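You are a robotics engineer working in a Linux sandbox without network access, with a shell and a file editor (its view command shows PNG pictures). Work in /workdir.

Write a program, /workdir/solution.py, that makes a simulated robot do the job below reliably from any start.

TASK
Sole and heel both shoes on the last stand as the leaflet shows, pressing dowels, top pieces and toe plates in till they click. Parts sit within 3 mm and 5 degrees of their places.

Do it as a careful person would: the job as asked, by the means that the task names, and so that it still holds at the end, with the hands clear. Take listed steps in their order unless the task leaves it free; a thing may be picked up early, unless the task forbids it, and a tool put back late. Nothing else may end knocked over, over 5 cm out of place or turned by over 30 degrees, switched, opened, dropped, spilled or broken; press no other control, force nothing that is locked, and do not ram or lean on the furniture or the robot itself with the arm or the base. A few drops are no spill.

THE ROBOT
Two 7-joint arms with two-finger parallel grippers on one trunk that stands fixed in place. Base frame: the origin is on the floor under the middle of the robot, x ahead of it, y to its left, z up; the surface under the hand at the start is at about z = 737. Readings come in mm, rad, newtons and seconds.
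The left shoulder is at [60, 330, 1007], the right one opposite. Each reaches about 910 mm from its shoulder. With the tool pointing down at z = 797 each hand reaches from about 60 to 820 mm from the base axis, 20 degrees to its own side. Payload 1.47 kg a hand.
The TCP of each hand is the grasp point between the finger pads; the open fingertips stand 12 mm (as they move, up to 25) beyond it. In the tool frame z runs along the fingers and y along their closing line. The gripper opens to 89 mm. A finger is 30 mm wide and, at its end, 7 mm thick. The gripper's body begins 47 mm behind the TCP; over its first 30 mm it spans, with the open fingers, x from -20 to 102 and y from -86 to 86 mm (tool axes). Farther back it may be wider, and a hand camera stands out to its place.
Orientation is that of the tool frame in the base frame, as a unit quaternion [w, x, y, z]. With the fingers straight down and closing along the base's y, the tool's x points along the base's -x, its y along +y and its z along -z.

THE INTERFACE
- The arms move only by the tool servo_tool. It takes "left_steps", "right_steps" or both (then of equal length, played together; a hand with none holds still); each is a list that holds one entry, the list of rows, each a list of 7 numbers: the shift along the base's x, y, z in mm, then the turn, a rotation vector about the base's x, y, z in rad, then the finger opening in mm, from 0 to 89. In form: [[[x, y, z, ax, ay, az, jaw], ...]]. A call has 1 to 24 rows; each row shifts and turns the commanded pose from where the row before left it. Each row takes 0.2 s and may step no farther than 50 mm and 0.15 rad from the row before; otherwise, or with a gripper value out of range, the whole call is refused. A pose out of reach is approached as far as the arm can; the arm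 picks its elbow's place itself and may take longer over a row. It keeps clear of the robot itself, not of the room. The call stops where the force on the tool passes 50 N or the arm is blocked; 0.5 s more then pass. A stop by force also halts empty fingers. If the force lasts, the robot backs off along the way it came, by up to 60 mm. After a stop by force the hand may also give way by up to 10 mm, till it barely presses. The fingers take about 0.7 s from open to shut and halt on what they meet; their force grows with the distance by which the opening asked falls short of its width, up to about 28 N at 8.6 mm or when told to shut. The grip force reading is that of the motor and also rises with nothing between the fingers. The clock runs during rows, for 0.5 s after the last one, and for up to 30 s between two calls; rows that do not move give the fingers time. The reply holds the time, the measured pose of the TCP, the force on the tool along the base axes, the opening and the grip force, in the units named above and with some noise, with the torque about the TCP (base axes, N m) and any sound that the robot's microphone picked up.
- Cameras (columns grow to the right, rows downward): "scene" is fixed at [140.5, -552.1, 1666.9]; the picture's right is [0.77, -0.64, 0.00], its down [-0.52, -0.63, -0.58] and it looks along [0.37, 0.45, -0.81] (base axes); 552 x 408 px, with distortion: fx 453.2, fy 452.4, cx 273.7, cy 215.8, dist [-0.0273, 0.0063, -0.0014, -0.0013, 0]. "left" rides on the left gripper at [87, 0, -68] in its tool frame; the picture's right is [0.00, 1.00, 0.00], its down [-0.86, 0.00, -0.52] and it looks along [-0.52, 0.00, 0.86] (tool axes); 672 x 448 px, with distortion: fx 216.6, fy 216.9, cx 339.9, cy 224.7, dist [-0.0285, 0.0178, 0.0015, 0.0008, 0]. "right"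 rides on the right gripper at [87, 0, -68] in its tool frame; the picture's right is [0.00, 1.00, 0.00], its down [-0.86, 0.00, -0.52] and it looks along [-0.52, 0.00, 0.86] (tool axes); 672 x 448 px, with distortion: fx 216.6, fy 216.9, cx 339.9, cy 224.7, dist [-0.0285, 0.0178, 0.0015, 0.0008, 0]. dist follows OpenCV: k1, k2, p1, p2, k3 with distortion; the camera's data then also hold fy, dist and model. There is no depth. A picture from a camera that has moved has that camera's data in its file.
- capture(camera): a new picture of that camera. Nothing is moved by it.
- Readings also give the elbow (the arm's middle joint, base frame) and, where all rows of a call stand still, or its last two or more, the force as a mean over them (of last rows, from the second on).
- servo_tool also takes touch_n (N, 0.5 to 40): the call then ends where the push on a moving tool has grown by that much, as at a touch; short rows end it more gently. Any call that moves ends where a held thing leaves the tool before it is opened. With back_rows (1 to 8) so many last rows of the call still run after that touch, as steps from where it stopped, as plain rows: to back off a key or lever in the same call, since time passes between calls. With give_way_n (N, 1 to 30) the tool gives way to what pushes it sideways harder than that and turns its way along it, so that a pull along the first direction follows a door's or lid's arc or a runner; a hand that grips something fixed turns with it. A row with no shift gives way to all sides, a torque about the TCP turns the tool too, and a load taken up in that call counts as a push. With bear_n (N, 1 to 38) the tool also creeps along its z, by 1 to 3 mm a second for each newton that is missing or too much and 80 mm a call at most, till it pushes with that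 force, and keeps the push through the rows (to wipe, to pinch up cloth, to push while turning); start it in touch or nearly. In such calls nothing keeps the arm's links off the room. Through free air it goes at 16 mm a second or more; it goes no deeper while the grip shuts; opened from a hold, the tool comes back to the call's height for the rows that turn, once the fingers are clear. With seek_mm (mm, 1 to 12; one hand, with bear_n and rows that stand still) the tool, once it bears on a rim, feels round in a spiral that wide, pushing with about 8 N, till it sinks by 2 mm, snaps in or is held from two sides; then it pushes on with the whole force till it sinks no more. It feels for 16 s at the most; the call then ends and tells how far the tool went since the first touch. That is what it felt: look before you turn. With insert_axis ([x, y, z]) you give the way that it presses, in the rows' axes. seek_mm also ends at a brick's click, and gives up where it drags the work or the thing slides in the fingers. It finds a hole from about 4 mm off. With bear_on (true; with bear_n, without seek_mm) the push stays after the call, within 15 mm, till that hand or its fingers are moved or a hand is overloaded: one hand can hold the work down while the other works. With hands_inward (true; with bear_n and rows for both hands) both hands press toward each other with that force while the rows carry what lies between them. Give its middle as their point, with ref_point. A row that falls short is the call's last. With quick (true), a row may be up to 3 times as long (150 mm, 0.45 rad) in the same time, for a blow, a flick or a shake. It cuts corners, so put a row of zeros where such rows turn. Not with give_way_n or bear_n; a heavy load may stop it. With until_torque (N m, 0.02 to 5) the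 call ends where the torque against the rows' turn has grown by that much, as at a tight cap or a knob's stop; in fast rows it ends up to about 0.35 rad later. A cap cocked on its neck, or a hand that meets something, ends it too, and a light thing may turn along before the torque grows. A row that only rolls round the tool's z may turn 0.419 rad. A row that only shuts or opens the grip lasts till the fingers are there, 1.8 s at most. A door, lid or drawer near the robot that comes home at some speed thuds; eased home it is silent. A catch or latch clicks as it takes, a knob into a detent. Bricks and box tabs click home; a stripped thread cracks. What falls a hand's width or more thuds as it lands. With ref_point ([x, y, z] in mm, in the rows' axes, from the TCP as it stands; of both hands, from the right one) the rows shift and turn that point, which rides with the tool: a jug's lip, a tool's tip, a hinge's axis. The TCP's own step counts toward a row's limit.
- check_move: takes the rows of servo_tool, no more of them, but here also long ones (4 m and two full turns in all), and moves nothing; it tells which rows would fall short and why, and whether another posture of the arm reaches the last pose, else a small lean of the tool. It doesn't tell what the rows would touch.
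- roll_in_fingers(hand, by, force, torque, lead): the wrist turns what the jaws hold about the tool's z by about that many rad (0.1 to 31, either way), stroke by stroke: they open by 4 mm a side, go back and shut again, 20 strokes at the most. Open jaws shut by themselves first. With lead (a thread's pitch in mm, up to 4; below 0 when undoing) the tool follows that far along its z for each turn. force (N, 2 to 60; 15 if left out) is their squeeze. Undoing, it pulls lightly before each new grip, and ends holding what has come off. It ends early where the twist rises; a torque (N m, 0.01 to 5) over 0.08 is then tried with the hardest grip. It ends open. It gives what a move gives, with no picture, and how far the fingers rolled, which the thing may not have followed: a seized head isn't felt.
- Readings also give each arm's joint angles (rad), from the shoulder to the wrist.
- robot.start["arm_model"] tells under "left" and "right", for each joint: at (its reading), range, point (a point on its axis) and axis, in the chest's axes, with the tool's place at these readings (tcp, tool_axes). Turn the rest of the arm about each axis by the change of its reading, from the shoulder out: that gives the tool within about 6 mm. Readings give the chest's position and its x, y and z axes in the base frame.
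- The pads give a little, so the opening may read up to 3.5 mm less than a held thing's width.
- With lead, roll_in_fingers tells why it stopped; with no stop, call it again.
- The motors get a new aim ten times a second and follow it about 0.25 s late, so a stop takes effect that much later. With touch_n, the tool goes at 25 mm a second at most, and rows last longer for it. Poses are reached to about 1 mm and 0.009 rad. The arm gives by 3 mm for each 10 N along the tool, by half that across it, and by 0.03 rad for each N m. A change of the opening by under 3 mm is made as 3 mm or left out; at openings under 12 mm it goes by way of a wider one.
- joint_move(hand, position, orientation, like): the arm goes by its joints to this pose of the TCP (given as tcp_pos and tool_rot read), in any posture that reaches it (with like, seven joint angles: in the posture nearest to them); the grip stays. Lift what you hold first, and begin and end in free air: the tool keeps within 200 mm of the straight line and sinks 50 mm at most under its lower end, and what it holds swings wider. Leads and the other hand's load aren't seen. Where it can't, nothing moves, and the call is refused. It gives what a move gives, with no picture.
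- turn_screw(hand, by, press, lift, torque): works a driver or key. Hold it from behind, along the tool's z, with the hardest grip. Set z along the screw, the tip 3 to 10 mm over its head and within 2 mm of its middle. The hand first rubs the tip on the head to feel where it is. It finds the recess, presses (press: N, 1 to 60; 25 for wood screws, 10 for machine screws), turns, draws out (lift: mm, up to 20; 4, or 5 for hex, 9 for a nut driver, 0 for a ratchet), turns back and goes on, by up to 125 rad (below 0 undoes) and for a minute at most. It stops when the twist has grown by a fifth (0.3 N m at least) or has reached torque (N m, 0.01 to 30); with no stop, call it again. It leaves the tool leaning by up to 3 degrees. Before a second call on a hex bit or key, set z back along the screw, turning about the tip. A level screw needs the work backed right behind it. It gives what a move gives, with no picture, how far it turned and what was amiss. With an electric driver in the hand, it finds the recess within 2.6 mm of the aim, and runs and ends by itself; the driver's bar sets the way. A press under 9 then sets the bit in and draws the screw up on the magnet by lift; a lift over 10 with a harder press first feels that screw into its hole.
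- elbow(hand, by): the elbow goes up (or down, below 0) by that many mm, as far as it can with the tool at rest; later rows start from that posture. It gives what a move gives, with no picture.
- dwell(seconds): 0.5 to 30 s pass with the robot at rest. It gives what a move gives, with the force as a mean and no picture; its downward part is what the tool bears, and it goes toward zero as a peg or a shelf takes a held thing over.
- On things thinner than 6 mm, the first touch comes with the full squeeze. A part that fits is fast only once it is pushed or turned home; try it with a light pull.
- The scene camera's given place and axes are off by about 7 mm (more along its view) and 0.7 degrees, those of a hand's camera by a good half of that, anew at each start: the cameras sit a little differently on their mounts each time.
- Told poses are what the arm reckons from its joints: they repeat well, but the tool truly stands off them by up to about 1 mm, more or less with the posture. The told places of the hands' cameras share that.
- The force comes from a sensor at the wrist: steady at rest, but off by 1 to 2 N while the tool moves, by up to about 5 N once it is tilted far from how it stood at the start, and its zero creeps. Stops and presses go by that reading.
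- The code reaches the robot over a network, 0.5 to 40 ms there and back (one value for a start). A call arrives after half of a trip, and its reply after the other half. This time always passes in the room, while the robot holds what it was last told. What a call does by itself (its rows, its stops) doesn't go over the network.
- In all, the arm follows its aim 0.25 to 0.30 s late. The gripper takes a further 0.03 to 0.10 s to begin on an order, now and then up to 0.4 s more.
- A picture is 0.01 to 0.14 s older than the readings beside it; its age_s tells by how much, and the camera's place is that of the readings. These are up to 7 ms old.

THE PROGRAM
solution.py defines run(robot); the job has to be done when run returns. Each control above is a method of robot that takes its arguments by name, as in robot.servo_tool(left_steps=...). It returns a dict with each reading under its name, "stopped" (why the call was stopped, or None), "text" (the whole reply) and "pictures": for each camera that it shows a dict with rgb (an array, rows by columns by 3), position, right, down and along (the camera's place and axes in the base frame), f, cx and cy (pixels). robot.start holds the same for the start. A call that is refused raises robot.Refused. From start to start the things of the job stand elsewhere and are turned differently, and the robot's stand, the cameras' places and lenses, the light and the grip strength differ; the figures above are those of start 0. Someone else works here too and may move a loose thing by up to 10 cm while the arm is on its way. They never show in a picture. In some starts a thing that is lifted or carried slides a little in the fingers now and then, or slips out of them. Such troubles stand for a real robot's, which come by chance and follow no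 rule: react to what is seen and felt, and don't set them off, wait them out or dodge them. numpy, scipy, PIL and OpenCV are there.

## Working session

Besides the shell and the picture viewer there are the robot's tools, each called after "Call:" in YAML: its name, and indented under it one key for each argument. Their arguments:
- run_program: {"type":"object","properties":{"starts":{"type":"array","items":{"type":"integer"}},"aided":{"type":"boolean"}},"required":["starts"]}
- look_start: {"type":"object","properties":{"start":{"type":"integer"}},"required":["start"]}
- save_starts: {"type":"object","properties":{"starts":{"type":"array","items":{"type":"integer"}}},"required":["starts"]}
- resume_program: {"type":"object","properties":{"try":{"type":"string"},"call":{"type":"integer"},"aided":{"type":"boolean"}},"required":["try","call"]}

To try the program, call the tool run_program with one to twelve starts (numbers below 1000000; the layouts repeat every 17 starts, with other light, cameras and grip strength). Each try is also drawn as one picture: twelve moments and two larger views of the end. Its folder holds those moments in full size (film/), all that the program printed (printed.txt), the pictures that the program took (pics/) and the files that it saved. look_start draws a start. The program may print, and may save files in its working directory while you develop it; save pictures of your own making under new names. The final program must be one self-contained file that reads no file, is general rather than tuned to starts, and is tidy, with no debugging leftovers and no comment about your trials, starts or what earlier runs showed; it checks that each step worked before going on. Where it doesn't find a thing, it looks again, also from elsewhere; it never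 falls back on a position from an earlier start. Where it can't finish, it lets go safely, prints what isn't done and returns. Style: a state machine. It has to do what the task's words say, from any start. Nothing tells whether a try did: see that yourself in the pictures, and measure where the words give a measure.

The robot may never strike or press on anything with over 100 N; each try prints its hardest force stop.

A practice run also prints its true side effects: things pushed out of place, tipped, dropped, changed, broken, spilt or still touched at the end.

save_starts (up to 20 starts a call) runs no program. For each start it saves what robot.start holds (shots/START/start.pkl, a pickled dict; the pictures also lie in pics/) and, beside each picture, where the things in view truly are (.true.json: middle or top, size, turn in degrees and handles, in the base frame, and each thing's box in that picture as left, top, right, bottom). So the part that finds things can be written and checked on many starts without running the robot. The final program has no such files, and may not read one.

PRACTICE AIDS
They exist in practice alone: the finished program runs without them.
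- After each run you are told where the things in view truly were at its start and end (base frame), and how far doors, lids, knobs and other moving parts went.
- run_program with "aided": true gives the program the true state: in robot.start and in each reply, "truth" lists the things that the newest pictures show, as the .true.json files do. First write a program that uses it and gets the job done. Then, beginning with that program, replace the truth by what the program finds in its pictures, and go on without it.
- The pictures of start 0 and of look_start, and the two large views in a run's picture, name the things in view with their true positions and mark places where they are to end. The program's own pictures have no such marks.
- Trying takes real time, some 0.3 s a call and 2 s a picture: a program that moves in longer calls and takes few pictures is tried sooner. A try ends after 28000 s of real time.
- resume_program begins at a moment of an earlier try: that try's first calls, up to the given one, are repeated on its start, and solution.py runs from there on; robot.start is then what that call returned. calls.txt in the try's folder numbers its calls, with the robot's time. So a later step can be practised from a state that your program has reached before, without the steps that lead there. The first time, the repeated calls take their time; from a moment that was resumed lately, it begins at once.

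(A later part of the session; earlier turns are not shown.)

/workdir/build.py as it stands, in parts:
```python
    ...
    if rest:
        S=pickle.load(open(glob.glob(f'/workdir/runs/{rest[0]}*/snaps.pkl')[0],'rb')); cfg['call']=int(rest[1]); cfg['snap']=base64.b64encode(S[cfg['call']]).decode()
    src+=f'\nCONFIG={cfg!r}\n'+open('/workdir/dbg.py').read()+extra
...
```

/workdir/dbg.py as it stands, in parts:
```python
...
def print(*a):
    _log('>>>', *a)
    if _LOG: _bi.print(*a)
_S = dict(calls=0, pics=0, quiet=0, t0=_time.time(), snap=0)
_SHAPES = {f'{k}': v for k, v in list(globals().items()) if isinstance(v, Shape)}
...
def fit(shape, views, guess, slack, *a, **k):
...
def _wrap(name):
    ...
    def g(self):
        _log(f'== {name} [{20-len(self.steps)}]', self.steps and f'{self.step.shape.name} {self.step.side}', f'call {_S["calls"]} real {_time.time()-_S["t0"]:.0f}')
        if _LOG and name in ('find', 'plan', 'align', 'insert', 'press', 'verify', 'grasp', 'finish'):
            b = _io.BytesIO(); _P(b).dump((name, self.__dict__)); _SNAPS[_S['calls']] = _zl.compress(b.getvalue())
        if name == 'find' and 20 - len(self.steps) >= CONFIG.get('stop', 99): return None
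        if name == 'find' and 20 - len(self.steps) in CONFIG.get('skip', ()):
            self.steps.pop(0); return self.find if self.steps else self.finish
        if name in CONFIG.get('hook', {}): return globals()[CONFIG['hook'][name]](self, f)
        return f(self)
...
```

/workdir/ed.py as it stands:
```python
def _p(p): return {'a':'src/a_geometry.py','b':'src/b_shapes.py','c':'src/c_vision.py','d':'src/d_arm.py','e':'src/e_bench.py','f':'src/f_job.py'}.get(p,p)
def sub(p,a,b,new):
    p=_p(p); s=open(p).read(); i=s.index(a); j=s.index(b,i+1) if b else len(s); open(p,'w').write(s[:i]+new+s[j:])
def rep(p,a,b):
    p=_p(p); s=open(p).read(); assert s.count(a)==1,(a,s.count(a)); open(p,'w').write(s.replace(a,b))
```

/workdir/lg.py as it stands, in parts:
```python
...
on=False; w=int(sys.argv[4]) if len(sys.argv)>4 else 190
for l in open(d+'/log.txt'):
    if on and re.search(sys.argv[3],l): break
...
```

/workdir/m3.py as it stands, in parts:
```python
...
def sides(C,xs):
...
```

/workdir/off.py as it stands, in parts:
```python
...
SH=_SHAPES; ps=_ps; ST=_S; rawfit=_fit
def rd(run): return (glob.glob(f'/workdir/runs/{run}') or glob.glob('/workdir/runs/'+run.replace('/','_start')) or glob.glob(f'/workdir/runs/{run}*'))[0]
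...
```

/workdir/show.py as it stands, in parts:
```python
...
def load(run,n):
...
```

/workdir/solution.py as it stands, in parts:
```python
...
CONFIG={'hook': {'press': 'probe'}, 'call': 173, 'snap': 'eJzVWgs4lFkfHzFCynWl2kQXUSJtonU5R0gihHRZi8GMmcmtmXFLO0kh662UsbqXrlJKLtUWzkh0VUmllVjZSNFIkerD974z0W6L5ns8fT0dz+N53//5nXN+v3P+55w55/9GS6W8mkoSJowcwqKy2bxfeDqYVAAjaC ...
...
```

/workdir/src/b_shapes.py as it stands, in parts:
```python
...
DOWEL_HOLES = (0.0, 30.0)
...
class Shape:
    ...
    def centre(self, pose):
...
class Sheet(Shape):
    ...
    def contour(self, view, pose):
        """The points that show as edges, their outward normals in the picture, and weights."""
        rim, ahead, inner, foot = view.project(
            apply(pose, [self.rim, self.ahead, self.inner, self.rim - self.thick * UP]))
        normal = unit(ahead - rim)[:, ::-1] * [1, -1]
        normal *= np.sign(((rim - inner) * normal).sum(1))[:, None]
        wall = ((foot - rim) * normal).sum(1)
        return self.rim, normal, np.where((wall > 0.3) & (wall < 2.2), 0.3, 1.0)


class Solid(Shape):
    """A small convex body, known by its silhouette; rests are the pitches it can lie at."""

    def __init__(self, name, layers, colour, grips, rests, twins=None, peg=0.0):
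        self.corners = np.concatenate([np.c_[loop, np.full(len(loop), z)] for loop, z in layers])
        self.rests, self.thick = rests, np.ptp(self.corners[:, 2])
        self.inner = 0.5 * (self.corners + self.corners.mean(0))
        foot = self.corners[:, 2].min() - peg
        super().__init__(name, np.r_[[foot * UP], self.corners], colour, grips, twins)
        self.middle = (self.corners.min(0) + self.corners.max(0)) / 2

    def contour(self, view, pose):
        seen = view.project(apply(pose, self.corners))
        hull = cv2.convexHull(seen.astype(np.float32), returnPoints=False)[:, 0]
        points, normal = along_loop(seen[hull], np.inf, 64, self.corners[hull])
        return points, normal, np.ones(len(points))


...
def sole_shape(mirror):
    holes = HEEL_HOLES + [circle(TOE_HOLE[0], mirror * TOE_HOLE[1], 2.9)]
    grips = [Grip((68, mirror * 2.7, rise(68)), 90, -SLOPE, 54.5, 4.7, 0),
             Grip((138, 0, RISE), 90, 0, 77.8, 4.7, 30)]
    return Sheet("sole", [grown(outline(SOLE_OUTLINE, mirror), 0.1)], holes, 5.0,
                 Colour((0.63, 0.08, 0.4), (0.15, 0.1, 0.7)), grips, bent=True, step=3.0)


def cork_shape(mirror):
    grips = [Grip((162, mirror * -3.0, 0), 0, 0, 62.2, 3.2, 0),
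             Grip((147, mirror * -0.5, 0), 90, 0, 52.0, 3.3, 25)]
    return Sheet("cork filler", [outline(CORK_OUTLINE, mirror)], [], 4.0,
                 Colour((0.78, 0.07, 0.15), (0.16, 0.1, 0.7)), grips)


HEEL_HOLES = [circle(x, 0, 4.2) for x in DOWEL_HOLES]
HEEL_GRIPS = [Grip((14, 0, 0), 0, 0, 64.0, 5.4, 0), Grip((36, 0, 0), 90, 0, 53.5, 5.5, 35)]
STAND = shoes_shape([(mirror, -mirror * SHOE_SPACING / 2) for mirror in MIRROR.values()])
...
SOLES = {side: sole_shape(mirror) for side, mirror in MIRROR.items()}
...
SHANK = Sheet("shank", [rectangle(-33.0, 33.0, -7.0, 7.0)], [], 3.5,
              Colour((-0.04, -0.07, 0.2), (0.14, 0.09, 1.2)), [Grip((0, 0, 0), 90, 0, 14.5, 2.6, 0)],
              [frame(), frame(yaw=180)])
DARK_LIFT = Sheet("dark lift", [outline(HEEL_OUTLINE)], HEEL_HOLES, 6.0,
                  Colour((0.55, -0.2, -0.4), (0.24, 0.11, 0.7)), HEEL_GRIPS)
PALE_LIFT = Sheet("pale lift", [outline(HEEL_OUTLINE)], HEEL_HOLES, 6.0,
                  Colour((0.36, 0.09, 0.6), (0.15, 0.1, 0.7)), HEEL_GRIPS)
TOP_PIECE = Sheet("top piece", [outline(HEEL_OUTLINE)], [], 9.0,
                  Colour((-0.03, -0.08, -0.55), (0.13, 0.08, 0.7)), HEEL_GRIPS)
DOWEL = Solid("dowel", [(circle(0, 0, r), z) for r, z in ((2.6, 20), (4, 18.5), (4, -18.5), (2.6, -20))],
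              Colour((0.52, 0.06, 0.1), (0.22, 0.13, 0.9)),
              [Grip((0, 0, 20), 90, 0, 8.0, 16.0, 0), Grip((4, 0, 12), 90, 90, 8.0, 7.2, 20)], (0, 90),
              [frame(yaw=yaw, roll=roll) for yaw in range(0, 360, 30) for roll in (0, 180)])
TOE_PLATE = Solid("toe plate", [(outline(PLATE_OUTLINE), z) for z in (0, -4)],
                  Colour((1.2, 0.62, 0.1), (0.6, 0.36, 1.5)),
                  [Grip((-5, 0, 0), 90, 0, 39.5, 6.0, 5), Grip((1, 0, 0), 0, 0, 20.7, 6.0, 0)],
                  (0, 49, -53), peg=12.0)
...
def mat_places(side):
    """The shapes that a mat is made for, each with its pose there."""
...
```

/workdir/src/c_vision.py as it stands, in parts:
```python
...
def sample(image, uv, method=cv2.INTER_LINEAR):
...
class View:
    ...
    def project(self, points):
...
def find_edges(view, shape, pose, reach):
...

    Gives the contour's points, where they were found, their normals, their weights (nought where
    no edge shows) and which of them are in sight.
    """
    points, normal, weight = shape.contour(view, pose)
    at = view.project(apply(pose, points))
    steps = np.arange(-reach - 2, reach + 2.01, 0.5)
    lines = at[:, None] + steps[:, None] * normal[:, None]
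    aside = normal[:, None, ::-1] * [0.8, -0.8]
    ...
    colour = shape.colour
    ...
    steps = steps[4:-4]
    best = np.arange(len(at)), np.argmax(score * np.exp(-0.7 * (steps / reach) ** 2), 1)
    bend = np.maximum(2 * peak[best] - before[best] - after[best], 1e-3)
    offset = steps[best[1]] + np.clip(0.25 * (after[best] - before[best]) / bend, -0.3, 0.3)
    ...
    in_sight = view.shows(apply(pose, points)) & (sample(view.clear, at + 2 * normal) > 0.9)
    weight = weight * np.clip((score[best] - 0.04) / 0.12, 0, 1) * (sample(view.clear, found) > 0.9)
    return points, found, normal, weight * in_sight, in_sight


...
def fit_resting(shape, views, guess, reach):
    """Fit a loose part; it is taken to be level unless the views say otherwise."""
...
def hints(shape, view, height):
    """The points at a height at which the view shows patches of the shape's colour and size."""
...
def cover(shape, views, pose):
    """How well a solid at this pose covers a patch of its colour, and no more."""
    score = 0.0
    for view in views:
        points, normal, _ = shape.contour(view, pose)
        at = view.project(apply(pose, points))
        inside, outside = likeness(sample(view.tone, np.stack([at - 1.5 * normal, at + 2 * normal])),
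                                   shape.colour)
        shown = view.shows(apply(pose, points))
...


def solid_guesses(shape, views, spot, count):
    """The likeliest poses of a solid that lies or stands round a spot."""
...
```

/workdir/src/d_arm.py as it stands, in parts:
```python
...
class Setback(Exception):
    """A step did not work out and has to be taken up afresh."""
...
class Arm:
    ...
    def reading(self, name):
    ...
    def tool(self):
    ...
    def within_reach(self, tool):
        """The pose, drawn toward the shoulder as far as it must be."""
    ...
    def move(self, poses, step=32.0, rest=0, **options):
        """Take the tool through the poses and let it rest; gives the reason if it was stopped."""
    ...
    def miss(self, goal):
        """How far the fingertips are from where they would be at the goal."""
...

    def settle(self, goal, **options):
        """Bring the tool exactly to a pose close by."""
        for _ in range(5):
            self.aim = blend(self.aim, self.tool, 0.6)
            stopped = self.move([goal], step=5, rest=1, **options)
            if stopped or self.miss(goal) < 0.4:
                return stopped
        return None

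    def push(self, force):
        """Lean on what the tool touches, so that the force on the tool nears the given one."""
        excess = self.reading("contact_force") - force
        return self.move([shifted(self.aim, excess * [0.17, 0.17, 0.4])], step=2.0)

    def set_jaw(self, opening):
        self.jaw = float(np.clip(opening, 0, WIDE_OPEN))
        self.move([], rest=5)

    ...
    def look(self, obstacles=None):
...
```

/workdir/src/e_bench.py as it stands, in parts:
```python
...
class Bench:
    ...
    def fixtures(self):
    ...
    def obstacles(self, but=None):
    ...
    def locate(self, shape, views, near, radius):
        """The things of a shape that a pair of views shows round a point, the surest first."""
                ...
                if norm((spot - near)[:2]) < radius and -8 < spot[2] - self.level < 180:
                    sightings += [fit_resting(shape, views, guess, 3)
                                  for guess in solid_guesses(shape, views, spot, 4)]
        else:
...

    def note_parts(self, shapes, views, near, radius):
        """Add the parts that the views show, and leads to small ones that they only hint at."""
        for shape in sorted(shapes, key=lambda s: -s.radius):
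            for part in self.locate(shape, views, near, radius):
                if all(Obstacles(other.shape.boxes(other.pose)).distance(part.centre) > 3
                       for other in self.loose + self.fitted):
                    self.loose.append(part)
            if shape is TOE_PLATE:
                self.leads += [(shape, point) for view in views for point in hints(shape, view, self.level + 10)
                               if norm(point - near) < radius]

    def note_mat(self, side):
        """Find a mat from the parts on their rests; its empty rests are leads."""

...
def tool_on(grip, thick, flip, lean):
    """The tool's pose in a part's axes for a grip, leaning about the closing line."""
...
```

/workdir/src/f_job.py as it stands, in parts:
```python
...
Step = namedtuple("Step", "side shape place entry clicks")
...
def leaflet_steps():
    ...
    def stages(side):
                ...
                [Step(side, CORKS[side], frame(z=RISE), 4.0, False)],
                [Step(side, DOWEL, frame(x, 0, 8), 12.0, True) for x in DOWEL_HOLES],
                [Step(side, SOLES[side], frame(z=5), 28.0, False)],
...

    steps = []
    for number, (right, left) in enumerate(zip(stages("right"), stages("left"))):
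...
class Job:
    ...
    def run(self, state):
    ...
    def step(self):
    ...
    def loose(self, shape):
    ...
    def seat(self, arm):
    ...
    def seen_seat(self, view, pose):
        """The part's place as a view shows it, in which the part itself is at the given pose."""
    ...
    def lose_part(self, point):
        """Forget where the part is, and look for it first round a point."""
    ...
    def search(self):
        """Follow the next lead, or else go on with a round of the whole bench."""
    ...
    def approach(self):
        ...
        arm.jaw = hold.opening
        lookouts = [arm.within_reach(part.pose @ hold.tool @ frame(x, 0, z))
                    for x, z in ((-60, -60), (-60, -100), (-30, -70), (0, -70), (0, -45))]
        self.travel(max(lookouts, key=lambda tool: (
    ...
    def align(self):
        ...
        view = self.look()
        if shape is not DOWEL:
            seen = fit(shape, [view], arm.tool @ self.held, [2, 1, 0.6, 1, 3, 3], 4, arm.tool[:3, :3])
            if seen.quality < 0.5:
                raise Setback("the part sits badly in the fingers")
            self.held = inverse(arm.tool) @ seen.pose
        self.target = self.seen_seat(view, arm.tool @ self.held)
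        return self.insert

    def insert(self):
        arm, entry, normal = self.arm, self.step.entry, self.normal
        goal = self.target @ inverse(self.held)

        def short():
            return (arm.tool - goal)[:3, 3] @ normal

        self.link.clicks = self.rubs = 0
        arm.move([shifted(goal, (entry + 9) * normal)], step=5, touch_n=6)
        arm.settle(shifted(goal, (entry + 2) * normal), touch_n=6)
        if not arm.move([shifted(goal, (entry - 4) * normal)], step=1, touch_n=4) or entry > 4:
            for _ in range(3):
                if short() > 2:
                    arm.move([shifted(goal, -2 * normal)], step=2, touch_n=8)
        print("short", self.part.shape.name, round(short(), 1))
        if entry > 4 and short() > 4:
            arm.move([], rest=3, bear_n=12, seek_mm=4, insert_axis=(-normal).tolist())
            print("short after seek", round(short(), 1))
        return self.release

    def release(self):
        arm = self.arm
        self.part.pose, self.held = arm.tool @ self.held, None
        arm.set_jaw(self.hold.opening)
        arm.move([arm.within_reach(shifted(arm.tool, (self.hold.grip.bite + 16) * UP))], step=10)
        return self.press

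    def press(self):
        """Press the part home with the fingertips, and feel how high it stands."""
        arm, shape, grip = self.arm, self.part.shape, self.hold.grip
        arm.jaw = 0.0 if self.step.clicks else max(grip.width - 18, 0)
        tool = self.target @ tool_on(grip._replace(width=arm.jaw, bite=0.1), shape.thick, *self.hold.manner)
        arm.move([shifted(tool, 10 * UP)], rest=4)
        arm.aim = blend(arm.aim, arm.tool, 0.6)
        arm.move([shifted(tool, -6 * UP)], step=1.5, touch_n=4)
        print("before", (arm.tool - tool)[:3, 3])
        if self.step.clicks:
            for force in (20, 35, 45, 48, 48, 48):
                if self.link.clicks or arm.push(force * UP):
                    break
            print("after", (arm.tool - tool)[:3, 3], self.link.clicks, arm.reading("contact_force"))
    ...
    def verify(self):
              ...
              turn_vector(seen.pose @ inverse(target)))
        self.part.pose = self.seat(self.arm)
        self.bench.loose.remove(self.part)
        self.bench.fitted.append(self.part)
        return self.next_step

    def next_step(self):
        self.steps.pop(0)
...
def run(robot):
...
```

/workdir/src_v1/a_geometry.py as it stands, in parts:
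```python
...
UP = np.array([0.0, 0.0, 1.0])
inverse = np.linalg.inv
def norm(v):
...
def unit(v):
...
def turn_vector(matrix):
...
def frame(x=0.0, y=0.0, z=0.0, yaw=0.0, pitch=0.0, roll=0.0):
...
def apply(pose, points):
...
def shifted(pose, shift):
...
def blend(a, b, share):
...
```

Call:
resume_program:
  try: "010_start1"
  call: 173

```text
start 1: the program ran to its end; ended at 413 s after 46 calls; force stops 0; side effects: shoe dowel0 left is still touched; picture: runs/011_start1/film.png
truly, at the start (base frame, mm): steel shank middle [345.0, -327.0, 763.0], turned 2.0 degrees; cork filler middle [410.0, -261.0, 763.0], turned 2.0 degrees; leather sole middle [402.0, -75.0, 771.0], turned 2.0 degrees; dark heel lift middle [304.0, -178.0, 764.0], turned 2.0 degrees; pale heel lift middle [504.0, -172.0, 764.0], turned 2.0 degrees; dark heel lift middle [404.0, -175.0, 764.0], turned 2.0 degrees; steel shank middle [390.0, 509.0, 763.0], turned 4.0 degrees; cork filler middle [461.0, 451.0, 763.0], turned 4.0 degrees; leather sole middle [668.0, 162.0, 749.0], turned 52.0 degrees; dark heel lift middle [364.0, 357.0, 764.0], turned 4.0 degrees; pale heel lift middle [563.0, 371.0, 764.0], turned 4.0 degrees; dark heel lift middle [464.0, 364.0, 764.0], turned 4.0 degrees; heel dowel middle [437.0, -322.0, 772.0], turned 2.0 degrees; heel dowel middle [482.0, -320.0, 772.0], turned 2.0 degrees; rubber top piece middle [307.0, -266.0, 765.0], turned 2.0 degrees; toe plate middle [361.0, -417.0, 751.0], turned -152.0 degrees
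truly, at the end (base frame, mm): steel shank middle [406.0, 26.0, 872.0], turned 3.0 degrees; cork filler middle [482.0, 29.0, 880.0], turned 2.0 degrees; leather sole middle [402.0, -75.0, 771.0], turned 2.0 degrees; dark heel lift middle [304.0, -178.0, 764.0], turned 2.0 degrees; pale heel lift middle [504.0, -172.0, 764.0], turned 2.0 degrees; dark heel lift middle [404.0, -175.0, 764.0], turned 2.0 degrees; steel shank middle [401.0, 146.0, 872.0], turned 2.0 degrees; cork filler middle [476.0, 150.0, 880.0], turned 4.0 degrees; leather sole middle [668.0, 162.0, 749.0], turned 52.0 degrees; dark heel lift middle [364.0, 357.0, 764.0], turned 4.0 degrees; pale heel lift middle [563.0, 371.0, 764.0], turned 4.0 degrees; dark heel lift middle [463.0, 364.0, 764.0], turned 4.0 degrees; heel dowel middle [321.0, 22.0, 874.0], turned 68.0 degrees; heel dowel middle [482.0, -320.0, 772.0], turned 2.0 degrees; rubber top piece middle [307.0, -266.0, 765.0], turned 2.0 degrees; toe plate middle [361.0, -417.0, 751.0], turned -152.0 degrees
plain mean [-0.66 -1.01  0.45  0.12 -0.03 -0.  ] sd [0.19 0.21 0.3  0.07 0.02 0.  ]
diag mean [-0.77 -1.12  0.4   0.16 -0.04 -0.  ] sd [0.22 0.28 0.18 0.   0.   0.  ]
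diag4 mean [-0.87 -1.32  0.47  0.16 -0.04 -0.  ] sd [0.22 0.14 0.31 0.   0.   0.  ]
circle mean [-0.87 -1.18  0.6   0.1  -0.    0.04] sd [0.2  0.29 0.22 0.09 0.06 0.07]
flatcircle mean [-0.87 -0.95  0.51 -0.06  0.1   0.16] sd [0.36 0.32 0.23 0.   0.   0.  ]
touch [ 0.2  -0.15  4.01]
8 [0.7  0.55 3.71] [ 0.13 -0.32  0.04] [-0.9 -1.2  8. ] 0
16 [0.3  0.15 2.71] [ 0.41 -0.55  0.04] [-1.6 -2.3 16.1] 0
24 [ 0.2   0.25 -1.89] [ 0.9  -0.92  0.04] [-0.7 -1.1 24.1] 1
clock: 412.7
left_tcp_pos: [369.6, 330.7, 1033.5]
left_tool_rot: [0.002, 1.0, 0.003, 0.002]
left_contact_force: [1.0, -0.5, -1.3]
left_mean force: [0.95, -0.54, -1.35]
left_ft_torque: [0.09, 0.14, -0.01]
left_opening: 74.8
left_grip_force: 0.0
left_joint angles: [-0.01, -0.585, 0.005, 2.379, 0.007, 1.344, -0.002]
left_elbow: [-58.1, 328.2, 1279.8]
right_tcp_pos: [320.0, 22.4, 918.5]
right_tool_rot: [-0.003, 0.852, 0.524, 0.012]
right_contact_force: [-0.7, -1.1, 24.1]
right_mean force: [-1.28, -1.79, 20.85]
right_ft_torque: [0.01, 0.0, 0.01]
right_opening: 0.0
right_grip_force: 22.3
right_joint angles: [0.873, -0.065, 0.063, 2.265, 0.002, 0.915, -0.169]
right_elbow: [79.1, -302.0, 1303.1]
right joints allow a turn about the tool's z of: [3.142, -2.793]
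chest position: [-0.3, -0.1, 1007.1]
chest axes: [[1.0, 0.0, 0.0003], [0.0, 1.0, 0.0], [-0.0003, 0.0, 1.0]]
heard: snap
calls 219 pics 0 real 332
```

```bash
cd /workdir && python3 - <<'E'
from ed import *
# --- wall-aware contour
sub('b','''        """The points that show as edges, their outward''','class Solid','''        """The rim's points, their outward normals in the picture, and how wide the wall shows there."""
        rim, ahead, inner, foot = view.project(
            apply(pose, [self.rim, self.ahead, self.inner, self.rim - self.thick * UP]))
        normal = unit(ahead - rim)[:, ::-1] * [1, -1]
        normal *= np.sign(((rim - inner) * normal).sum(1))[:, None]
        return self.rim, normal, np.clip(((foot - rim) * normal).sum(1), 0, 20)


''')
rep('b','return points, normal, np.ones(len(points))','return points, normal, np.zeros(len(points))')
rep('c','''    points, normal, weight = shape.contour(view, pose)
    at = view.project(apply(pose, points))
    steps = np.arange(-reach - 2, reach + 2.01, 0.5)''','''    points, normal, wall = shape.contour(view, pose)
    at = view.project(apply(pose, points))
    steps = np.arange(-reach - 2, reach + wall.max() + 2.01, 0.5)''')
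rep('c','''    best = np.arange(len(at)), np.argmax(score * np.exp(-0.7 * (steps / reach) ** 2), 1)
''','''    off = np.minimum(abs(steps), abs(steps - wall[:, None])) / reach
    score *= off <= 1
    best = np.arange(len(at)), np.argmax(score * np.exp(-0.7 * off ** 2), 1)
''')
rep('c','''    weight = weight * np.clip((score[best] - 0.04) / 0.12, 0, 1) * (sample(view.clear, found) > 0.9)
    return points, found, normal, weight * in_sight, in_sight''','''    weight = np.clip((score[best] - 0.04) / 0.12, 0, 1) * (sample(view.clear, found) > 0.9)
    weight *= in_sight * np.where(wall > 0.5, 0.4, 1.0)
    down_wall = np.where(wall < 2, 0.5 * (wall > 0), offset > wall / 2)
    return points - np.outer(down_wall * shape.thick, UP), found, normal, weight, in_sight''')
rep('c','''    Gives the contour's points, where they were found, their normals, their weights (nought where
    no edge shows) and which of them are in sight.''','''    Gives the contour's points, where they were found, their normals, their weights (nought where
    no edge shows) and which of them are in sight.  Where a wall shows, the edge may be its foot.''')
rep('b','54.5, 4.7, 0)','54.5, 5.6, 0)'); rep('b','77.8, 4.7, 30)','77.8, 5.6, 30)')
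rep('b','62.2, 3.2, 0)','62.2, 4.6, 0)'); rep('b','52.0, 3.3, 25)','52.0, 4.6, 25)'); rep('b','14.5, 2.6, 0)','14.5, 3.8, 0)')
rep('b','64.0, 5.4, 0)','64.0, 6.0, 0)'); rep('b','53.5, 5.5, 35)','53.5, 6.0, 35)')
# --- arm
sub('d','    def settle(','    def set_jaw','''    def settle(self, goal, **options):
        """Lower the tool to a pose close by, again and again till it stands there exactly."""
        for _ in range(5):
            self.aim = blend(self.aim, self.tool, 0.6)
            stopped = self.move([shifted(goal, 2.5 * UP), goal], step=5, rest=1, **options)
            if stopped or self.miss(goal) < 0.5:
                return stopped
        return None

    def bear(self, force):
        """Push straight down on what the tool touches, giving way to all sides."""
        if force <= 38:
            return self.move([], rest=10, bear_n=force, give_way_n=1, insert_axis=[0, 0, -1])
        excess = self.reading("contact_force") - force * UP
        return self.move([shifted(self.aim, 0.5 * excess)], step=1.0, rest=2)

''')
# --- bench
sub('e','    def note_parts(','    def note_mat(','''    def note_parts(self, shapes, views, near, radius):
        """Add the parts that the views show, and leads to small ones that they only hint at."""
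        for shape in sorted(shapes, key=lambda s: -s.radius):
            for view in views:
                view.obstacles = self.obstacles() if isinstance(shape, Solid) else self.fixtures()
            for part in self.locate(shape, views, near, radius):
                if all(norm(part.centre - other.centre) > 14 for other in self.loose + self.fitted):
                    self.loose.append(part)
            if shape is TOE_PLATE:
                self.leads += [(shape, point) for view in views for point in hints(shape, view, self.level + 10)
                               if norm(point - near) < radius]

''')
rep('e','''                    sightings += [fit_resting(shape, views, guess, 3)
                                  for guess in solid_guesses(shape, views, spot, 4)]''','''                    fits = [fit_resting(shape, views, guess, 3) for guess in solid_guesses(shape, views, spot, 4)]
                    sightings.append(max(fits, key=lambda s: s.quality + cover(shape, views, s.pose)))''')
# --- job
rep('f','''            for view in views:
                view.obstacles = bench.fixtures()
            bench.note_parts({step.shape for step in self.steps if step.side == side}, views, point, 330)
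            bench.note_mat(side)
''','''            bench.note_parts({shape for shape, _ in mat_places(side)} - {DOWEL}, views, point, 330)
            bench.note_mat(side)
            bench.note_parts([DOWEL, TOE_PLATE], views, point, 330)
''')
sub('f','''                [Step(side, DOWEL, frame''','''    steps = []''','''                [Step(side, DOWEL, frame(x, 0, 7), 13.0, True) for x in DOWEL_HOLES],
                [Step(side, SOLES[side], frame(z=5), 27.0, False)],
                [Step(side, DARK_LIFT, frame(z=11), 22.0, False)],
                [Step(side, PALE_LIFT, frame(z=17), 16.0, False)],
                [Step(side, DARK_LIFT, frame(z=23), 10.0, False)],
                [Step(side, TOP_PIECE, frame(z=32), 4.5, True)],
                [Step(side, TOE_PLATE, toe, 12.0, True)]]

''')
rep('f','''        lookouts = [arm.within_reach(part.pose @ hold.tool @ frame(x, 0, z))
                    for x, z in ((-60, -60), (-60, -100), (-30, -70), (0, -70), (0, -45))]''','''        lookouts = [arm.within_reach(part.pose @ hold.tool @ frame(*shift)) for shift in (
            (-45, 55, -55), (-45, -55, -55), (0, 55, -70), (0, -55, -70), (-60, 0, -90), (0, 0, -70))]''')
rep('f','''        if shape is not DOWEL:
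            seen = fit(shape, [view], arm.tool @ self.held, [2, 1, 0.6, 1, 3, 3], 4, arm.tool[:3, :3])
            if seen.quality < 0.5:
                raise Setback("the part sits badly in the fingers")
''','''        if shape is not DOWEL:
            pose, axes = arm.tool @ self.held, arm.tool[:3, :3]
            firm = fit(shape, [view], pose, [0.15, 0.05, 0.15, 0.2, 0.2, 0.6], 1.5, axes)
            slid = fit(shape, [view], pose, [4, 0.3, 1.5, 1, 6, 3], 7, axes)
            seen = firm if firm.quality > slid.quality - 0.12 else slid
            if seen.quality < 0.5:
                raise Setback("the part sits badly in the fingers")
''')
sub('f','    def insert(self):','    def next_step','''    def insert(self):
        """Lower the part into its place; feel round for the hole where it stays on the rim."""
        arm, entry, normal = self.arm, self.step.entry, self.normal
        goal = self.target @ inverse(self.held)
        enough = 0.55 * entry if self.step.clicks else 2.0

        def short():
            return (arm.tool - goal)[:3, 3] @ normal

        self.link.clicks = self.rubs = 0
        arm.settle(shifted(goal, (entry + 2.5) * normal), touch_n=6)
        arm.move([shifted(goal, (entry - 5) * normal)], step=1, touch_n=4)
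        if entry > 4:
            for _ in range(2):
                if short() > enough:
                    arm.move([shifted(goal, -3 * normal)], step=2, touch_n=8)
            if short() > max(enough, 4):
                print("seek", round(short(), 1))
                arm.move([], rest=3, bear_n=10, seek_mm=5, insert_axis=(-normal).tolist())
                arm.bear(1)
        print("short", self.part.shape.name, round(short(), 1))
        return self.release

    def release(self):
        arm = self.arm
        self.part.pose, self.held = arm.tool @ self.held, None
        arm.set_jaw(self.hold.opening)
        arm.move([arm.within_reach(shifted(arm.tool, (self.hold.grip.bite + 16) * UP))], step=10)
        return self.press if self.step.clicks else self.inspect

    def inspect(self):
        """See where the part has come to lie."""
        shape, view = self.part.shape, self.look()
        seen = fit(shape, [view], self.target, [3, 3, 2, 0.3, 0.3, 4], 5)
        self.target = self.seen_seat(view, seen.pose)
        print("seen", round(seen.quality, 2), shape.centre(seen.pose) - shape.centre(self.target),
              turn_vector(seen.pose @ inverse(self.target)))
        if seen.quality < 0.5:
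            self.lose_part(self.part.centre)
            raise Setback(f"the {shape.name} is not in its place")
        self.part.pose = seen.pose
        return self.press

    def press(self):
        """Press the part home with the fingertips, and feel how high it stands."""
        arm, part, grip = self.arm, self.part, self.hold.grip
        arm.jaw = 0.0 if self.step.clicks else max(grip.width - 18, 0)
        tips = tool_on(grip._replace(width=arm.jaw, bite=0.1), part.shape.thick, *self.hold.manner)
        home = self.target @ tips

        def height():
            return (arm.tool - home)[:3, 3] @ self.normal

        arm.move([shifted(home, 14 * UP)], rest=4)
        arm.aim = blend(arm.aim, arm.tool, 0.8)
        arm.move([shifted(home, -6 * UP)], step=2, touch_n=4)
        print("before", round(height(), 1))
        if self.step.clicks:
            for force in (14, 26, 38, 42, 45, 48, 48):
                if self.link.clicks or arm.bear(force):
                    break
            print("pressed", self.link.clicks, arm.reading("contact_force"))
            arm.bear(1)
            print("after", round(height(), 1))
        elif height() > 1.2:
            dragged = self.target @ inverse(part.pose) @ arm.tool
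            dragged = shifted(dragged, (arm.tool - dragged)[2, 3] * UP)
            angles = np.radians(np.arange(0, 720, 45))
            arm.move([dragged] + [shifted(dragged, (1.5 + a / 6) * np.array([np.cos(a), np.sin(a), 0]))
                                  for a in angles] + [dragged], step=3, bear_n=3, insert_axis=[0, 0, -1])
            print("rubbed", round(height(), 1))
        felt = height()
        arm.move([shifted(home, 14 * UP)], step=8)
        if felt < 1.2:
            return self.next_step
        self.rubs += 1
        if self.rubs > 3 or self.step.clicks:
            print("NOT SEATED")
            return self.next_step
        arm.jaw = self.hold.opening
        arm.move([arm.within_reach(shifted(home, 22 * UP))], rest=3)
        return self.inspect

''')
rep('f','''        self.steps.pop(0)
''','''        self.part.pose = self.seat(self.arm)
        self.bench.loose.remove(self.part)
        self.bench.fitted.append(self.part)
        self.steps.pop(0)
''')
# --- dbg: quiet printing, snapshots
rep('dbg.py','''    if _LOG: _bi.print(*a)
''','''    if _LOG and (CONFIG.get('loud') or CONFIG.get('snap') or 'Traceback' in str(a[0])): _bi.print(*a)
''')
rep('dbg.py',"'press', 'verify',","'press', 'inspect', 'recover', 'search',")
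E
cat > t11.py <<'E'
from off import *
import re
# refit logged two-view / in-hand fits with the present code
r=sys.argv[1]
for k,ns,pose in pickle.load(open(rd(r)+'/fits.pkl','rb')):
    if re.search(sys.argv[2],k) and ns[0]>12:
        V=[view(r,n) for n in ns]; sh=SH[k]
        s=rawfit(sh,V,pose,[3,3,3,3,3,3],3)
        print(k,ns,round(s.quality,2),ps(s.pose),sh.centre(s.pose)-sh.centre(pose))
E
python3 t11.py 010/0 CORK; python3 t11.py 007 TOP; python3 build.py "dict(stop=3,state='inspect')" 010_start0 104
```

```text
>>> CORK_left [21] 0.95 [392.4  399.09 758.02] yaw -5.5 tilt 0.6 [-0.03 -0.02  0.18]
>>> CORK_left [21, 22] 0.97 [392.27 398.95 758.8 ] yaw -5.5 tilt 0.4 [-0.01  0.05  0.02]
>>> CORK_left [21, 22] 0.97 [392.27 398.95 758.8 ] yaw -5.5 tilt 0.4 [-0.01  0.09 -0.03]
>>> CORK_left [23] 0.88 [400.91 104.66 891.4 ] yaw -6.8 tilt 3.2 [-1.57 -1.26  1.03]
>>> CORK_left [24] 0.96 [402.1  101.   872.47] yaw -3.6 tilt 4.2 [-0.17 -0.03  0.03]
>>> CORK_right [25] 0.96 [ 288.08 -318.27  758.48] yaw -3.3 tilt 0.4 [0.01 0.01 0.12]
>>> CORK_right [25, 26] 0.98 [ 288.27 -318.08  759.25] yaw -3.3 tilt 0.3 [-0.   -0.02 -0.01]
>>> CORK_right [25, 26] 0.98 [ 288.26 -318.08  759.24] yaw -3.3 tilt 0.3 [ 0.03 -0.04 -0.03]
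>>> CORK_right [27] 0.92 [393.27 -17.98 895.57] yaw -4.2 tilt 0.5 [-0.04 -0.16 -0.18]
>>> CORK_right [28] 0.83 [393.76 -19.92 876.04] yaw -3.5 tilt 1.4 [-0.05  0.16  0.16]
>>> TOP_PIECE [65] 0.9 [436.65 395.95 763.57] yaw -5.4 tilt 0.2 [-0.01  0.02  0.08]
>>> TOP_PIECE [65, 66] 0.89 [436.65 396.1  763.88] yaw -5.4 tilt 0.3 [0.04 0.08 0.01]
>>> TOP_PIECE [67] 0.9 [402.28 101.32 912.48] yaw -5.8 tilt 0.7 [ 0.31  1.46 -1.36]
>>> TOP_PIECE [68] 0.85 [401.95  95.73 894.54] yaw 2.6 tilt 10.0 [ 0.22 -0.02  0.07]
>>> TOP_PIECE [69] 0.8 [ 332.94 -321.82  763.13] yaw -3.3 tilt 0.3 [ 0.   -0.    0.02]
>>> TOP_PIECE [69, 70] 0.85 [ 332.79 -321.96  763.44] yaw -3.4 tilt 0.5 [0.02 0.01 0.01]
>>> TOP_PIECE [71] 0.93 [393.42 -19.56 911.78] yaw -3.6 tilt 0.2 [-0.01 -0.17 -0.19]
>>> TOP_PIECE [72] 0.29 [389.36 -24.72 892.46] yaw -1.2 tilt 2.0 [-0.06  0.    0.27]
1585 lines
```

Call:
resume_program:
  try: "010_start0"
  call: 104

```text
start 0: the program ran to its end; ended at 185 s after 5 calls; force stops 0; side effects: none; picture: runs/012_start0/film.png
truly, at the start (base frame, mm): steel shank middle [380.0, -387.0, 757.0], turned -3.0 degrees; cork filler middle [451.0, -328.0, 757.0], turned -3.0 degrees; leather sole middle [459.0, -141.0, 765.0], turned -3.0 degrees; dark heel lift middle [352.0, -235.0, 758.0], turned -3.0 degrees; pale heel lift middle [552.0, -246.0, 758.0], turned -3.0 degrees; dark heel lift middle [452.0, -241.0, 758.0], turned -3.0 degrees; steel shank middle [492.0, 453.0, 757.0], turned -5.0 degrees; cork filler middle [554.0, 384.0, 757.0], turned -5.0 degrees; leather sole middle [708.0, 156.0, 757.0], turned 176.0 degrees; dark heel lift middle [442.0, 307.0, 758.0], turned -5.0 degrees; pale heel lift middle [641.0, 288.0, 758.0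], turned -5.0 degrees; dark heel lift middle [542.0, 298.0, 758.0], turned -5.0 degrees; heel dowel middle [472.0, -390.0, 766.0], turned -3.0 degrees; heel dowel middle [517.0, -393.0, 766.0], turned -3.0 degrees; rubber top piece middle [347.0, -323.0, 760.0], turned -3.0 degrees; toe plate middle [605.0, -420.0, 742.0], turned -34.0 degrees
truly, at the end (base frame, mm): steel shank middle [480.0, -25.0, 867.0], turned -4.0 degrees; cork filler middle [451.0, -328.0, 757.0], turned -3.0 degrees; leather sole middle [459.0, -141.0, 765.0], turned -3.0 degrees; dark heel lift middle [352.0, -235.0, 758.0], turned -3.0 degrees; pale heel lift middle [552.0, -246.0, 758.0], turned -3.0 degrees; dark heel lift middle [452.0, -241.0, 758.0], turned -3.0 degrees; steel shank middle [487.0, 94.0, 866.0], turned -4.0 degrees; cork filler middle [563.0, 89.0, 874.0], turned -4.0 degrees; leather sole middle [708.0, 156.0, 757.0], turned 176.0 degrees; dark heel lift middle [442.0, 307.0, 758.0], turned -5.0 degrees; pale heel lift middle [641.0, 288.0, 758.0], turned -5.0 degrees; dark heel lift middle [542.0, 298.0, 758.0], turned -5.0 degrees; heel dowel middle [472.0, -390.0, 766.0], turned -3.0 degrees; heel dowel middle [517.0, -393.0, 766.0], turned -3.0 degrees; rubber top piece middle [347.0, -323.0, 760.0], turned -3.0 degrees; toe plate middle [605.0, -420.0, 742.0], turned -34.0 degrees
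seen 0.93 [1.2  3.24 2.04] [-0.08 -0.14  2.05]
before 2.7
rubbed -0.8
calls 109 pics 1 real 158
```

```bash
cd /workdir && cat > sm.py <<'E'
#!/usr/bin/env python3
# sm.py run[/start] [-a]: one line per step; without -a only the steps with something to note
import sys,re,glob
pat=sys.argv[1].replace('/','_start'); ALL='-a' in sys.argv
for d in sorted(glob.glob('/workdir/runs/'+pat) or glob.glob('/workdir/runs/'+pat+'_*'),key=lambda d:int(d.split('start')[-1])):
    steps={}; cur=None; last=''
    for l in open(d+'/log.txt'):
        m=re.match(r'== (\w+) \[(\d+)\] (.*) call (\d+)',l)
        if m:
            cur=steps.setdefault(int(m[2]),[m[3].replace(' right',' R').replace(' left',' L')+' #'+m[4]+':'])
            if m[1] in('search','give_up','put_down','set_aside'): cur.append(m[1].upper()[:6])
        elif l.startswith('>>> calls'): last=l[4:].strip()
        elif l.startswith('>>>') and cur is not None:
            t=re.sub(r'\s+',' ',l[4:].strip()).replace('[ ','[').replace(' ]',']'); t=re.sub(r'^short [a-z ]+','sh ',t); t=re.sub(r'(\d\.\d)\d(?=[ \]])',r'\1',t) if not t.startswith('seen') else t[:10]+re.sub(r'(\d\.\d)\d',r'\1',t[10:])
            t=re.sub(r'stopped in row \d+ \(\w+ hand\): ','',t)
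            cur.append(t[:70])
        elif re.match(r'\w+Error',l): cur.append(l.strip())
        elif 'thud' in l: cur.append('THUD')
    n=int(d.split('start')[-1]); print('#',d.split('/')[-1],f'L{n%17}',last,'steps',max(steps))
    for k,v in steps.items():
        t=' | '.join(v); t=re.sub(r'(SEARCH \| ){2,}',lambda m:f'SEARCHx{m[0].count("S")} | ',t)
        if ALL or re.search(r'SEARCHx|Setback|NOT|GIVE|Error|THUD|seek|rubbed|slid|PUT|SET|pressed 0',t): print(' ',k,t[:int(sys.argv[-1]) if sys.argv[-1].isdigit() and len(sys.argv)>2 else 420])
E
chmod +x sm.py; python3 build.py "dict()"
```

```text
1585 lines
```

Call:
run_program:
  starts: [0,1,2,3,6]

```text
start 0: the program ran to its end; ended at 957 s after 507 calls; force stops 1, the hardest at 63 N; side effects: none; picture: runs/013_start0/film.png
truly, at the start (base frame, mm): steel shank middle [380.0, -387.0, 757.0], turned -3.0 degrees; cork filler middle [451.0, -328.0, 757.0], turned -3.0 degrees; leather sole middle [459.0, -141.0, 765.0], turned -3.0 degrees; dark heel lift middle [352.0, -235.0, 758.0], turned -3.0 degrees; pale heel lift middle [552.0, -246.0, 758.0], turned -3.0 degrees; dark heel lift middle [452.0, -241.0, 758.0], turned -3.0 degrees; steel shank middle [492.0, 453.0, 757.0], turned -5.0 degrees; cork filler middle [554.0, 384.0, 757.0], turned -5.0 degrees; leather sole middle [708.0, 156.0, 757.0], turned 176.0 degrees; dark heel lift middle [442.0, 307.0, 758.0], turned -5.0 degrees; pale heel lift middle [641.0, 288.0, 758.0], turned -5.0 degrees; dark heel lift middle [542.0, 298.0, 758.0], turned -5.0 degrees; heel dowel middle [472.0, -390.0, 766.0], turned -3.0 degrees; heel dowel middle [517.0, -393.0, 766.0], turned -3.0 degrees; rubber top piece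 middle [347.0, -323.0, 760.0], turned -3.0 degrees; toe plate middle [605.0, -420.0, 742.0], turned -34.0 degrees
truly, at the end (base frame, mm): leather sole middle [495.0, -26.0, 871.0], turned -4.0 degrees; dark heel lift middle [405.0, -20.0, 881.0], turned -4.0 degrees; pale heel lift middle [406.0, -20.0, 875.0], turned -4.0 degrees; dark heel lift middle [406.0, -20.0, 869.0], turned -4.0 degrees; leather sole middle [503.0, 93.0, 871.0], turned -4.0 degrees; dark heel lift middle [415.0, 99.0, 869.0], turned -4.0 degrees; pale heel lift middle [415.0, 99.0, 875.0], turned -4.0 degrees; dark heel lift middle [415.0, 99.0, 881.0], turned -4.0 degrees; rubber top piece middle [407.0, -20.0, 892.0], turned -3.0 degrees; toe plate middle [612.0, 90.0, 877.0], turned -15.0 degrees; rubber top piece middle [415.0, 100.0, 889.0], turned -4.0 degrees; toe plate middle [603.0, -38.0, 877.0], turned -2.0 degrees; parts board middle [453.0, -249.0, 754.0], turned -93.0 degrees; parts board middle [544.0, 306.0, 754.0], turned -95.0 degrees; wax tin middle [322.0, -570.0, 751.0], turned -94.0 degrees; cream jar middle [356.0, -653.0, 761.0], turned -94.0 degrees

start 1: the program ran to its end; ended at 116 s after 59 calls; force stops 0; side effects: none; picture: runs/013_start1/film.png
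truly, at the start (base frame, mm): steel shank middle [345.0, -327.0, 763.0], turned 2.0 degrees; cork filler middle [410.0, -261.0, 763.0], turned 2.0 degrees; leather sole middle [402.0, -75.0, 771.0], turned 2.0 degrees; dark heel lift middle [304.0, -178.0, 764.0], turned 2.0 degrees; pale heel lift middle [504.0, -172.0, 764.0], turned 2.0 degrees; dark heel lift middle [404.0, -175.0, 764.0], turned 2.0 degrees; steel shank middle [390.0, 509.0, 763.0], turned 4.0 degrees; cork filler middle [461.0, 451.0, 763.0], turned 4.0 degrees; leather sole middle [668.0, 162.0, 749.0], turned 52.0 degrees; dark heel lift middle [364.0, 357.0, 764.0], turned 4.0 degrees; pale heel lift middle [563.0, 371.0, 764.0], turned 4.0 degrees; dark heel lift middle [464.0, 364.0, 764.0], turned 4.0 degrees; heel dowel middle [437.0, -322.0, 772.0], turned 2.0 degrees; heel dowel middle [482.0, -320.0, 772.0], turned 2.0 degrees; rubber top piece middle [307.0, -266.0, 765.0], turned 2.0 degrees; toe plate middle [361.0, -417.0, 751.0], turned -152.0 degrees
truly, at the end (base frame, mm): steel shank middle [406.0, 26.0, 872.0], turned 2.0 degrees; cork filler middle [410.0, -261.0, 763.0], turned 2.0 degrees; leather sole middle [402.0, -75.0, 771.0], turned 2.0 degrees; dark heel lift middle [304.0, -178.0, 764.0], turned 2.0 degrees; pale heel lift middle [504.0, -172.0, 764.0], turned 2.0 degrees; dark heel lift middle [404.0, -175.0, 764.0], turned 2.0 degrees; steel shank middle [390.0, 509.0, 763.0], turned 4.0 degrees; cork filler middle [461.0, 451.0, 763.0], turned 4.0 degrees; leather sole middle [668.0, 162.0, 749.0], turned 52.0 degrees; dark heel lift middle [364.0, 357.0, 764.0], turned 4.0 degrees; pale heel lift middle [563.0, 371.0, 764.0], turned 4.0 degrees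; dark heel lift middle [464.0, 364.0, 764.0], turned 4.0 degrees; heel dowel middle [437.0, -322.0, 772.0], turned 2.0 degrees; rubber top piece middle [307.0, -266.0, 765.0], turned 2.0 degrees; toe plate middle [361.0, -417.0, 751.0], turned -152.0 degrees; heel dowel middle [482.0, 513.0, 772.0], turned 4.0 degrees

start 2: the program ran to its end; ended at 983 s after 530 calls; force stops 1, the hardest at 57 N; side effects: none; picture: runs/013_start2/film.png
truly, at the start (base frame, mm): steel shank middle [447.0, -523.0, 763.0], turned 8.0 degrees; cork filler middle [505.0, -451.0, 763.0], turned 8.0 degrees; leather sole middle [477.0, -266.0, 771.0], turned 8.0 degrees; dark heel lift middle [390.0, -379.0, 764.0], turned 8.0 degrees; pale heel lift middle [588.0, -351.0, 764.0], turned 8.0 degrees; dark heel lift middle [489.0, -365.0, 764.0], turned 8.0 degrees; steel shank middle [416.0, 408.0, 763.0], turned 10.0 degrees; cork filler middle [493.0, 358.0, 763.0], turned 10.0 degrees; leather sole middle [524.0, 174.0, 771.0], turned 10.0 degrees; dark heel lift middle [406.0, 254.0, 764.0], turned 10.0 degrees; pale heel lift middle [603.0, 289.0, 764.0], turned 10.0 degrees; dark heel lift middle [505.0, 272.0, 764.0], turned 10.0 degrees; heel dowel middle [538.0, -508.0, 772.0], turned 8.0 degrees; heel dowel middle [583.0, -502.0, 772.0], turned 8.0 degrees; rubber top piece middle [403.0, -466.0, 765.0], turned 8.0 degrees; toe plate middle [633.0, -524.0, 748.0], turned -65.0 degrees
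truly, at the end (base frame, mm): leather sole middle [502.0, -103.0, 877.0], turned 1.0 degrees; dark heel lift middle [414.0, -106.0, 887.0], turned 2.0 degrees; pale heel lift middle [414.0, -106.0, 881.0], turned 2.0 degrees; dark heel lift middle [413.0, -106.0, 875.0], turned 2.0 degrees; leather sole middle [498.0, 17.0, 877.0], turned 2.0 degrees; dark heel lift middle [410.0, 14.0, 887.0], turned 1.0 degrees; pale heel lift middle [410.0, 14.0, 881.0], turned 1.0 degrees; dark heel lift middle [410.0, 14.0, 875.0], turned 2.0 degrees; rubber top piece middle [413.0, -106.0, 895.0], turned 2.0 degrees; toe plate middle [610.0, -105.0, 883.0], turned 1.0 degrees; rubber top piece middle [410.0, 14.0, 896.0], turned 0.0 degrees; toe plate middle [606.0, 24.0, 895.0], turned 2.0 degrees; parts board middle [492.0, -373.0, 759.0], turned -82.0 degrees; parts board middle [505.0, 280.0, 759.0], turned -80.0 degrees; wax tin middle [382.0, -662.0, 756.0], turned -88.0 degrees

start 3: the program ran to its end; ended at 334 s after 161 calls; force stops 0; side effects: none; picture: runs/013_start3/film.png
truly, at the start (base frame, mm): steel shank middle [497.0, -411.0, 768.0], turned 8.0 degrees; cork filler middle [555.0, -340.0, 768.0], turned 8.0 degrees; leather sole middle [527.0, -155.0, 776.0], turned 8.0 degrees; dark heel lift middle [441.0, -268.0, 769.0], turned 8.0 degrees; pale heel lift middle [639.0, -240.0, 769.0], turned 8.0 degrees; dark heel lift middle [540.0, -254.0, 769.0], turned 8.0 degrees; steel shank middle [419.0, 462.0, 768.0], turned 20.0 degrees; cork filler middle [504.0, 426.0, 768.0], turned 20.0 degrees; leather sole middle [567.0, 250.0, 776.0], turned 20.0 degrees; dark heel lift middle [437.0, 309.0, 769.0], turned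 20.0 degrees; pale heel lift middle [625.0, 378.0, 769.0], turned 20.0 degrees; dark heel lift middle [531.0, 343.0, 769.0], turned 20.0 degrees; heel dowel middle [589.0, -397.0, 777.0], turned 8.0 degrees; heel dowel middle [633.0, -390.0, 777.0], turned 8.0 degrees; rubber top piece middle [453.0, -355.0, 770.0], turned 8.0 degrees; toe plate middle [444.0, -495.0, 756.0], turned 111.0 degrees
truly, at the end (base frame, mm): steel shank middle [495.0, -37.0, 877.0], turned 6.0 degrees; cork filler middle [555.0, -340.0, 768.0], turned 8.0 degrees; leather sole middle [527.0, -155.0, 776.0], turned 8.0 degrees; dark heel lift middle [441.0, -268.0, 769.0], turned 8.0 degrees; pale heel lift middle [639.0, -240.0, 769.0], turned 8.0 degrees; dark heel lift middle [540.0, -254.0, 769.0], turned 8.0 degrees; steel shank middle [481.0, 82.0, 877.0], turned 7.0 degrees; cork filler middle [551.0, 98.0, 889.0], turned 2.0 degrees; leather sole middle [567.0, 250.0, 776.0], turned 20.0 degrees; dark heel lift middle [437.0, 309.0, 769.0], turned 20.0 degrees; pale heel lift middle [625.0, 378.0, 769.0], turned 20.0 degrees; dark heel lift middle [531.0, 343.0, 769.0], turned 20.0 degrees; heel dowel middle [589.0, -397.0, 777.0], turned 8.0 degrees; heel dowel middle [633.0, -390.0, 777.0], turned 8.0 degrees; rubber top piece middle [453.0, -355.0, 770.0], turned 8.0 degrees; toe plate middle [444.0, -495.0, 756.0], turned 111.0 degrees

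start 6: the program ran to its end; ended at 490 s after 257 calls; force stops 2, the hardest at 64 N; side effects: none; picture: runs/013_start6/film.png
truly, at the start (base frame, mm): steel shank middle [598.0, -314.0, 758.0], turned 1.0 degrees; cork filler middle [664.0, -249.0, 758.0], turned 1.0 degrees; leather sole middle [657.0, -62.0, 766.0], turned 1.0 degrees; dark heel lift middle [558.0, -165.0, 759.0], turned 1.0 degrees; pale heel lift middle [758.0, -160.0, 759.0], turned 1.0 degrees; dark heel lift middle [658.0, -162.0, 759.0], turned 1.0 degrees; steel shank middle [531.0, 532.0, 758.0], turned 9.0 degrees; cork filler middle [608.0, 481.0, 758.0], turned 9.0 degrees; leather sole middle [636.0, 296.0, 766.0], turned 9.0 degrees; dark heel lift middle [520.0, 379.0, 759.0], turned 9.0 degrees; pale heel lift middle [717.0, 411.0, 759.0], turned 9.0 degrees; dark heel lift middle [619.0, 395.0, 759.0], turned 9.0 degrees; heel dowel middle [690.0, -310.0, 767.0], turned 1.0 degrees; heel dowel middle [735.0, -309.0, 767.0], turned 1.0 degrees; rubber top piece middle [560.0, -253.0, 760.0], turned 1.0 degrees; toe plate middle [818.0, 100.0, 746.0], turned 81.0 degrees
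truly, at the end (base frame, mm): steel shank middle [636.0, 54.0, 867.0], turned 5.0 degrees; cork filler middle [711.0, 61.0, 875.0], turned 6.0 degrees; leather sole middle [657.0, -62.0, 766.0], turned 1.0 degrees; dark heel lift middle [558.0, -165.0, 759.0], turned 1.0 degrees; pale heel lift middle [758.0, -160.0, 759.0], turned 1.0 degrees; dark heel lift middle [658.0, -162.0, 759.0], turned 1.0 degrees; leather sole middle [641.0, 175.0, 872.0], turned 5.0 degrees; dark heel lift middle [520.0, 379.0, 759.0], turned 9.0 degrees; pale heel lift middle [717.0, 411.0, 759.0], turned 9.0 degrees; dark heel lift middle [619.0, 395.0, 759.0], turned 9.0 degrees; heel dowel middle [550.0, 46.0, 869.0], turned 32.0 degrees; heel dowel middle [580.0, 49.0, 869.0], turned 26.0 degrees; rubber top piece middle [560.0, -253.0, 760.0], turned 1.0 degrees; toe plate middle [818.0, 100.0, 746.0], turned 81.0 degrees; heel dowel middle [539.0, 166.0, 869.0], turned -39.0 degrees; heel dowel middle [568.0, 168.0, 869.0], turned -16.0 degrees
```

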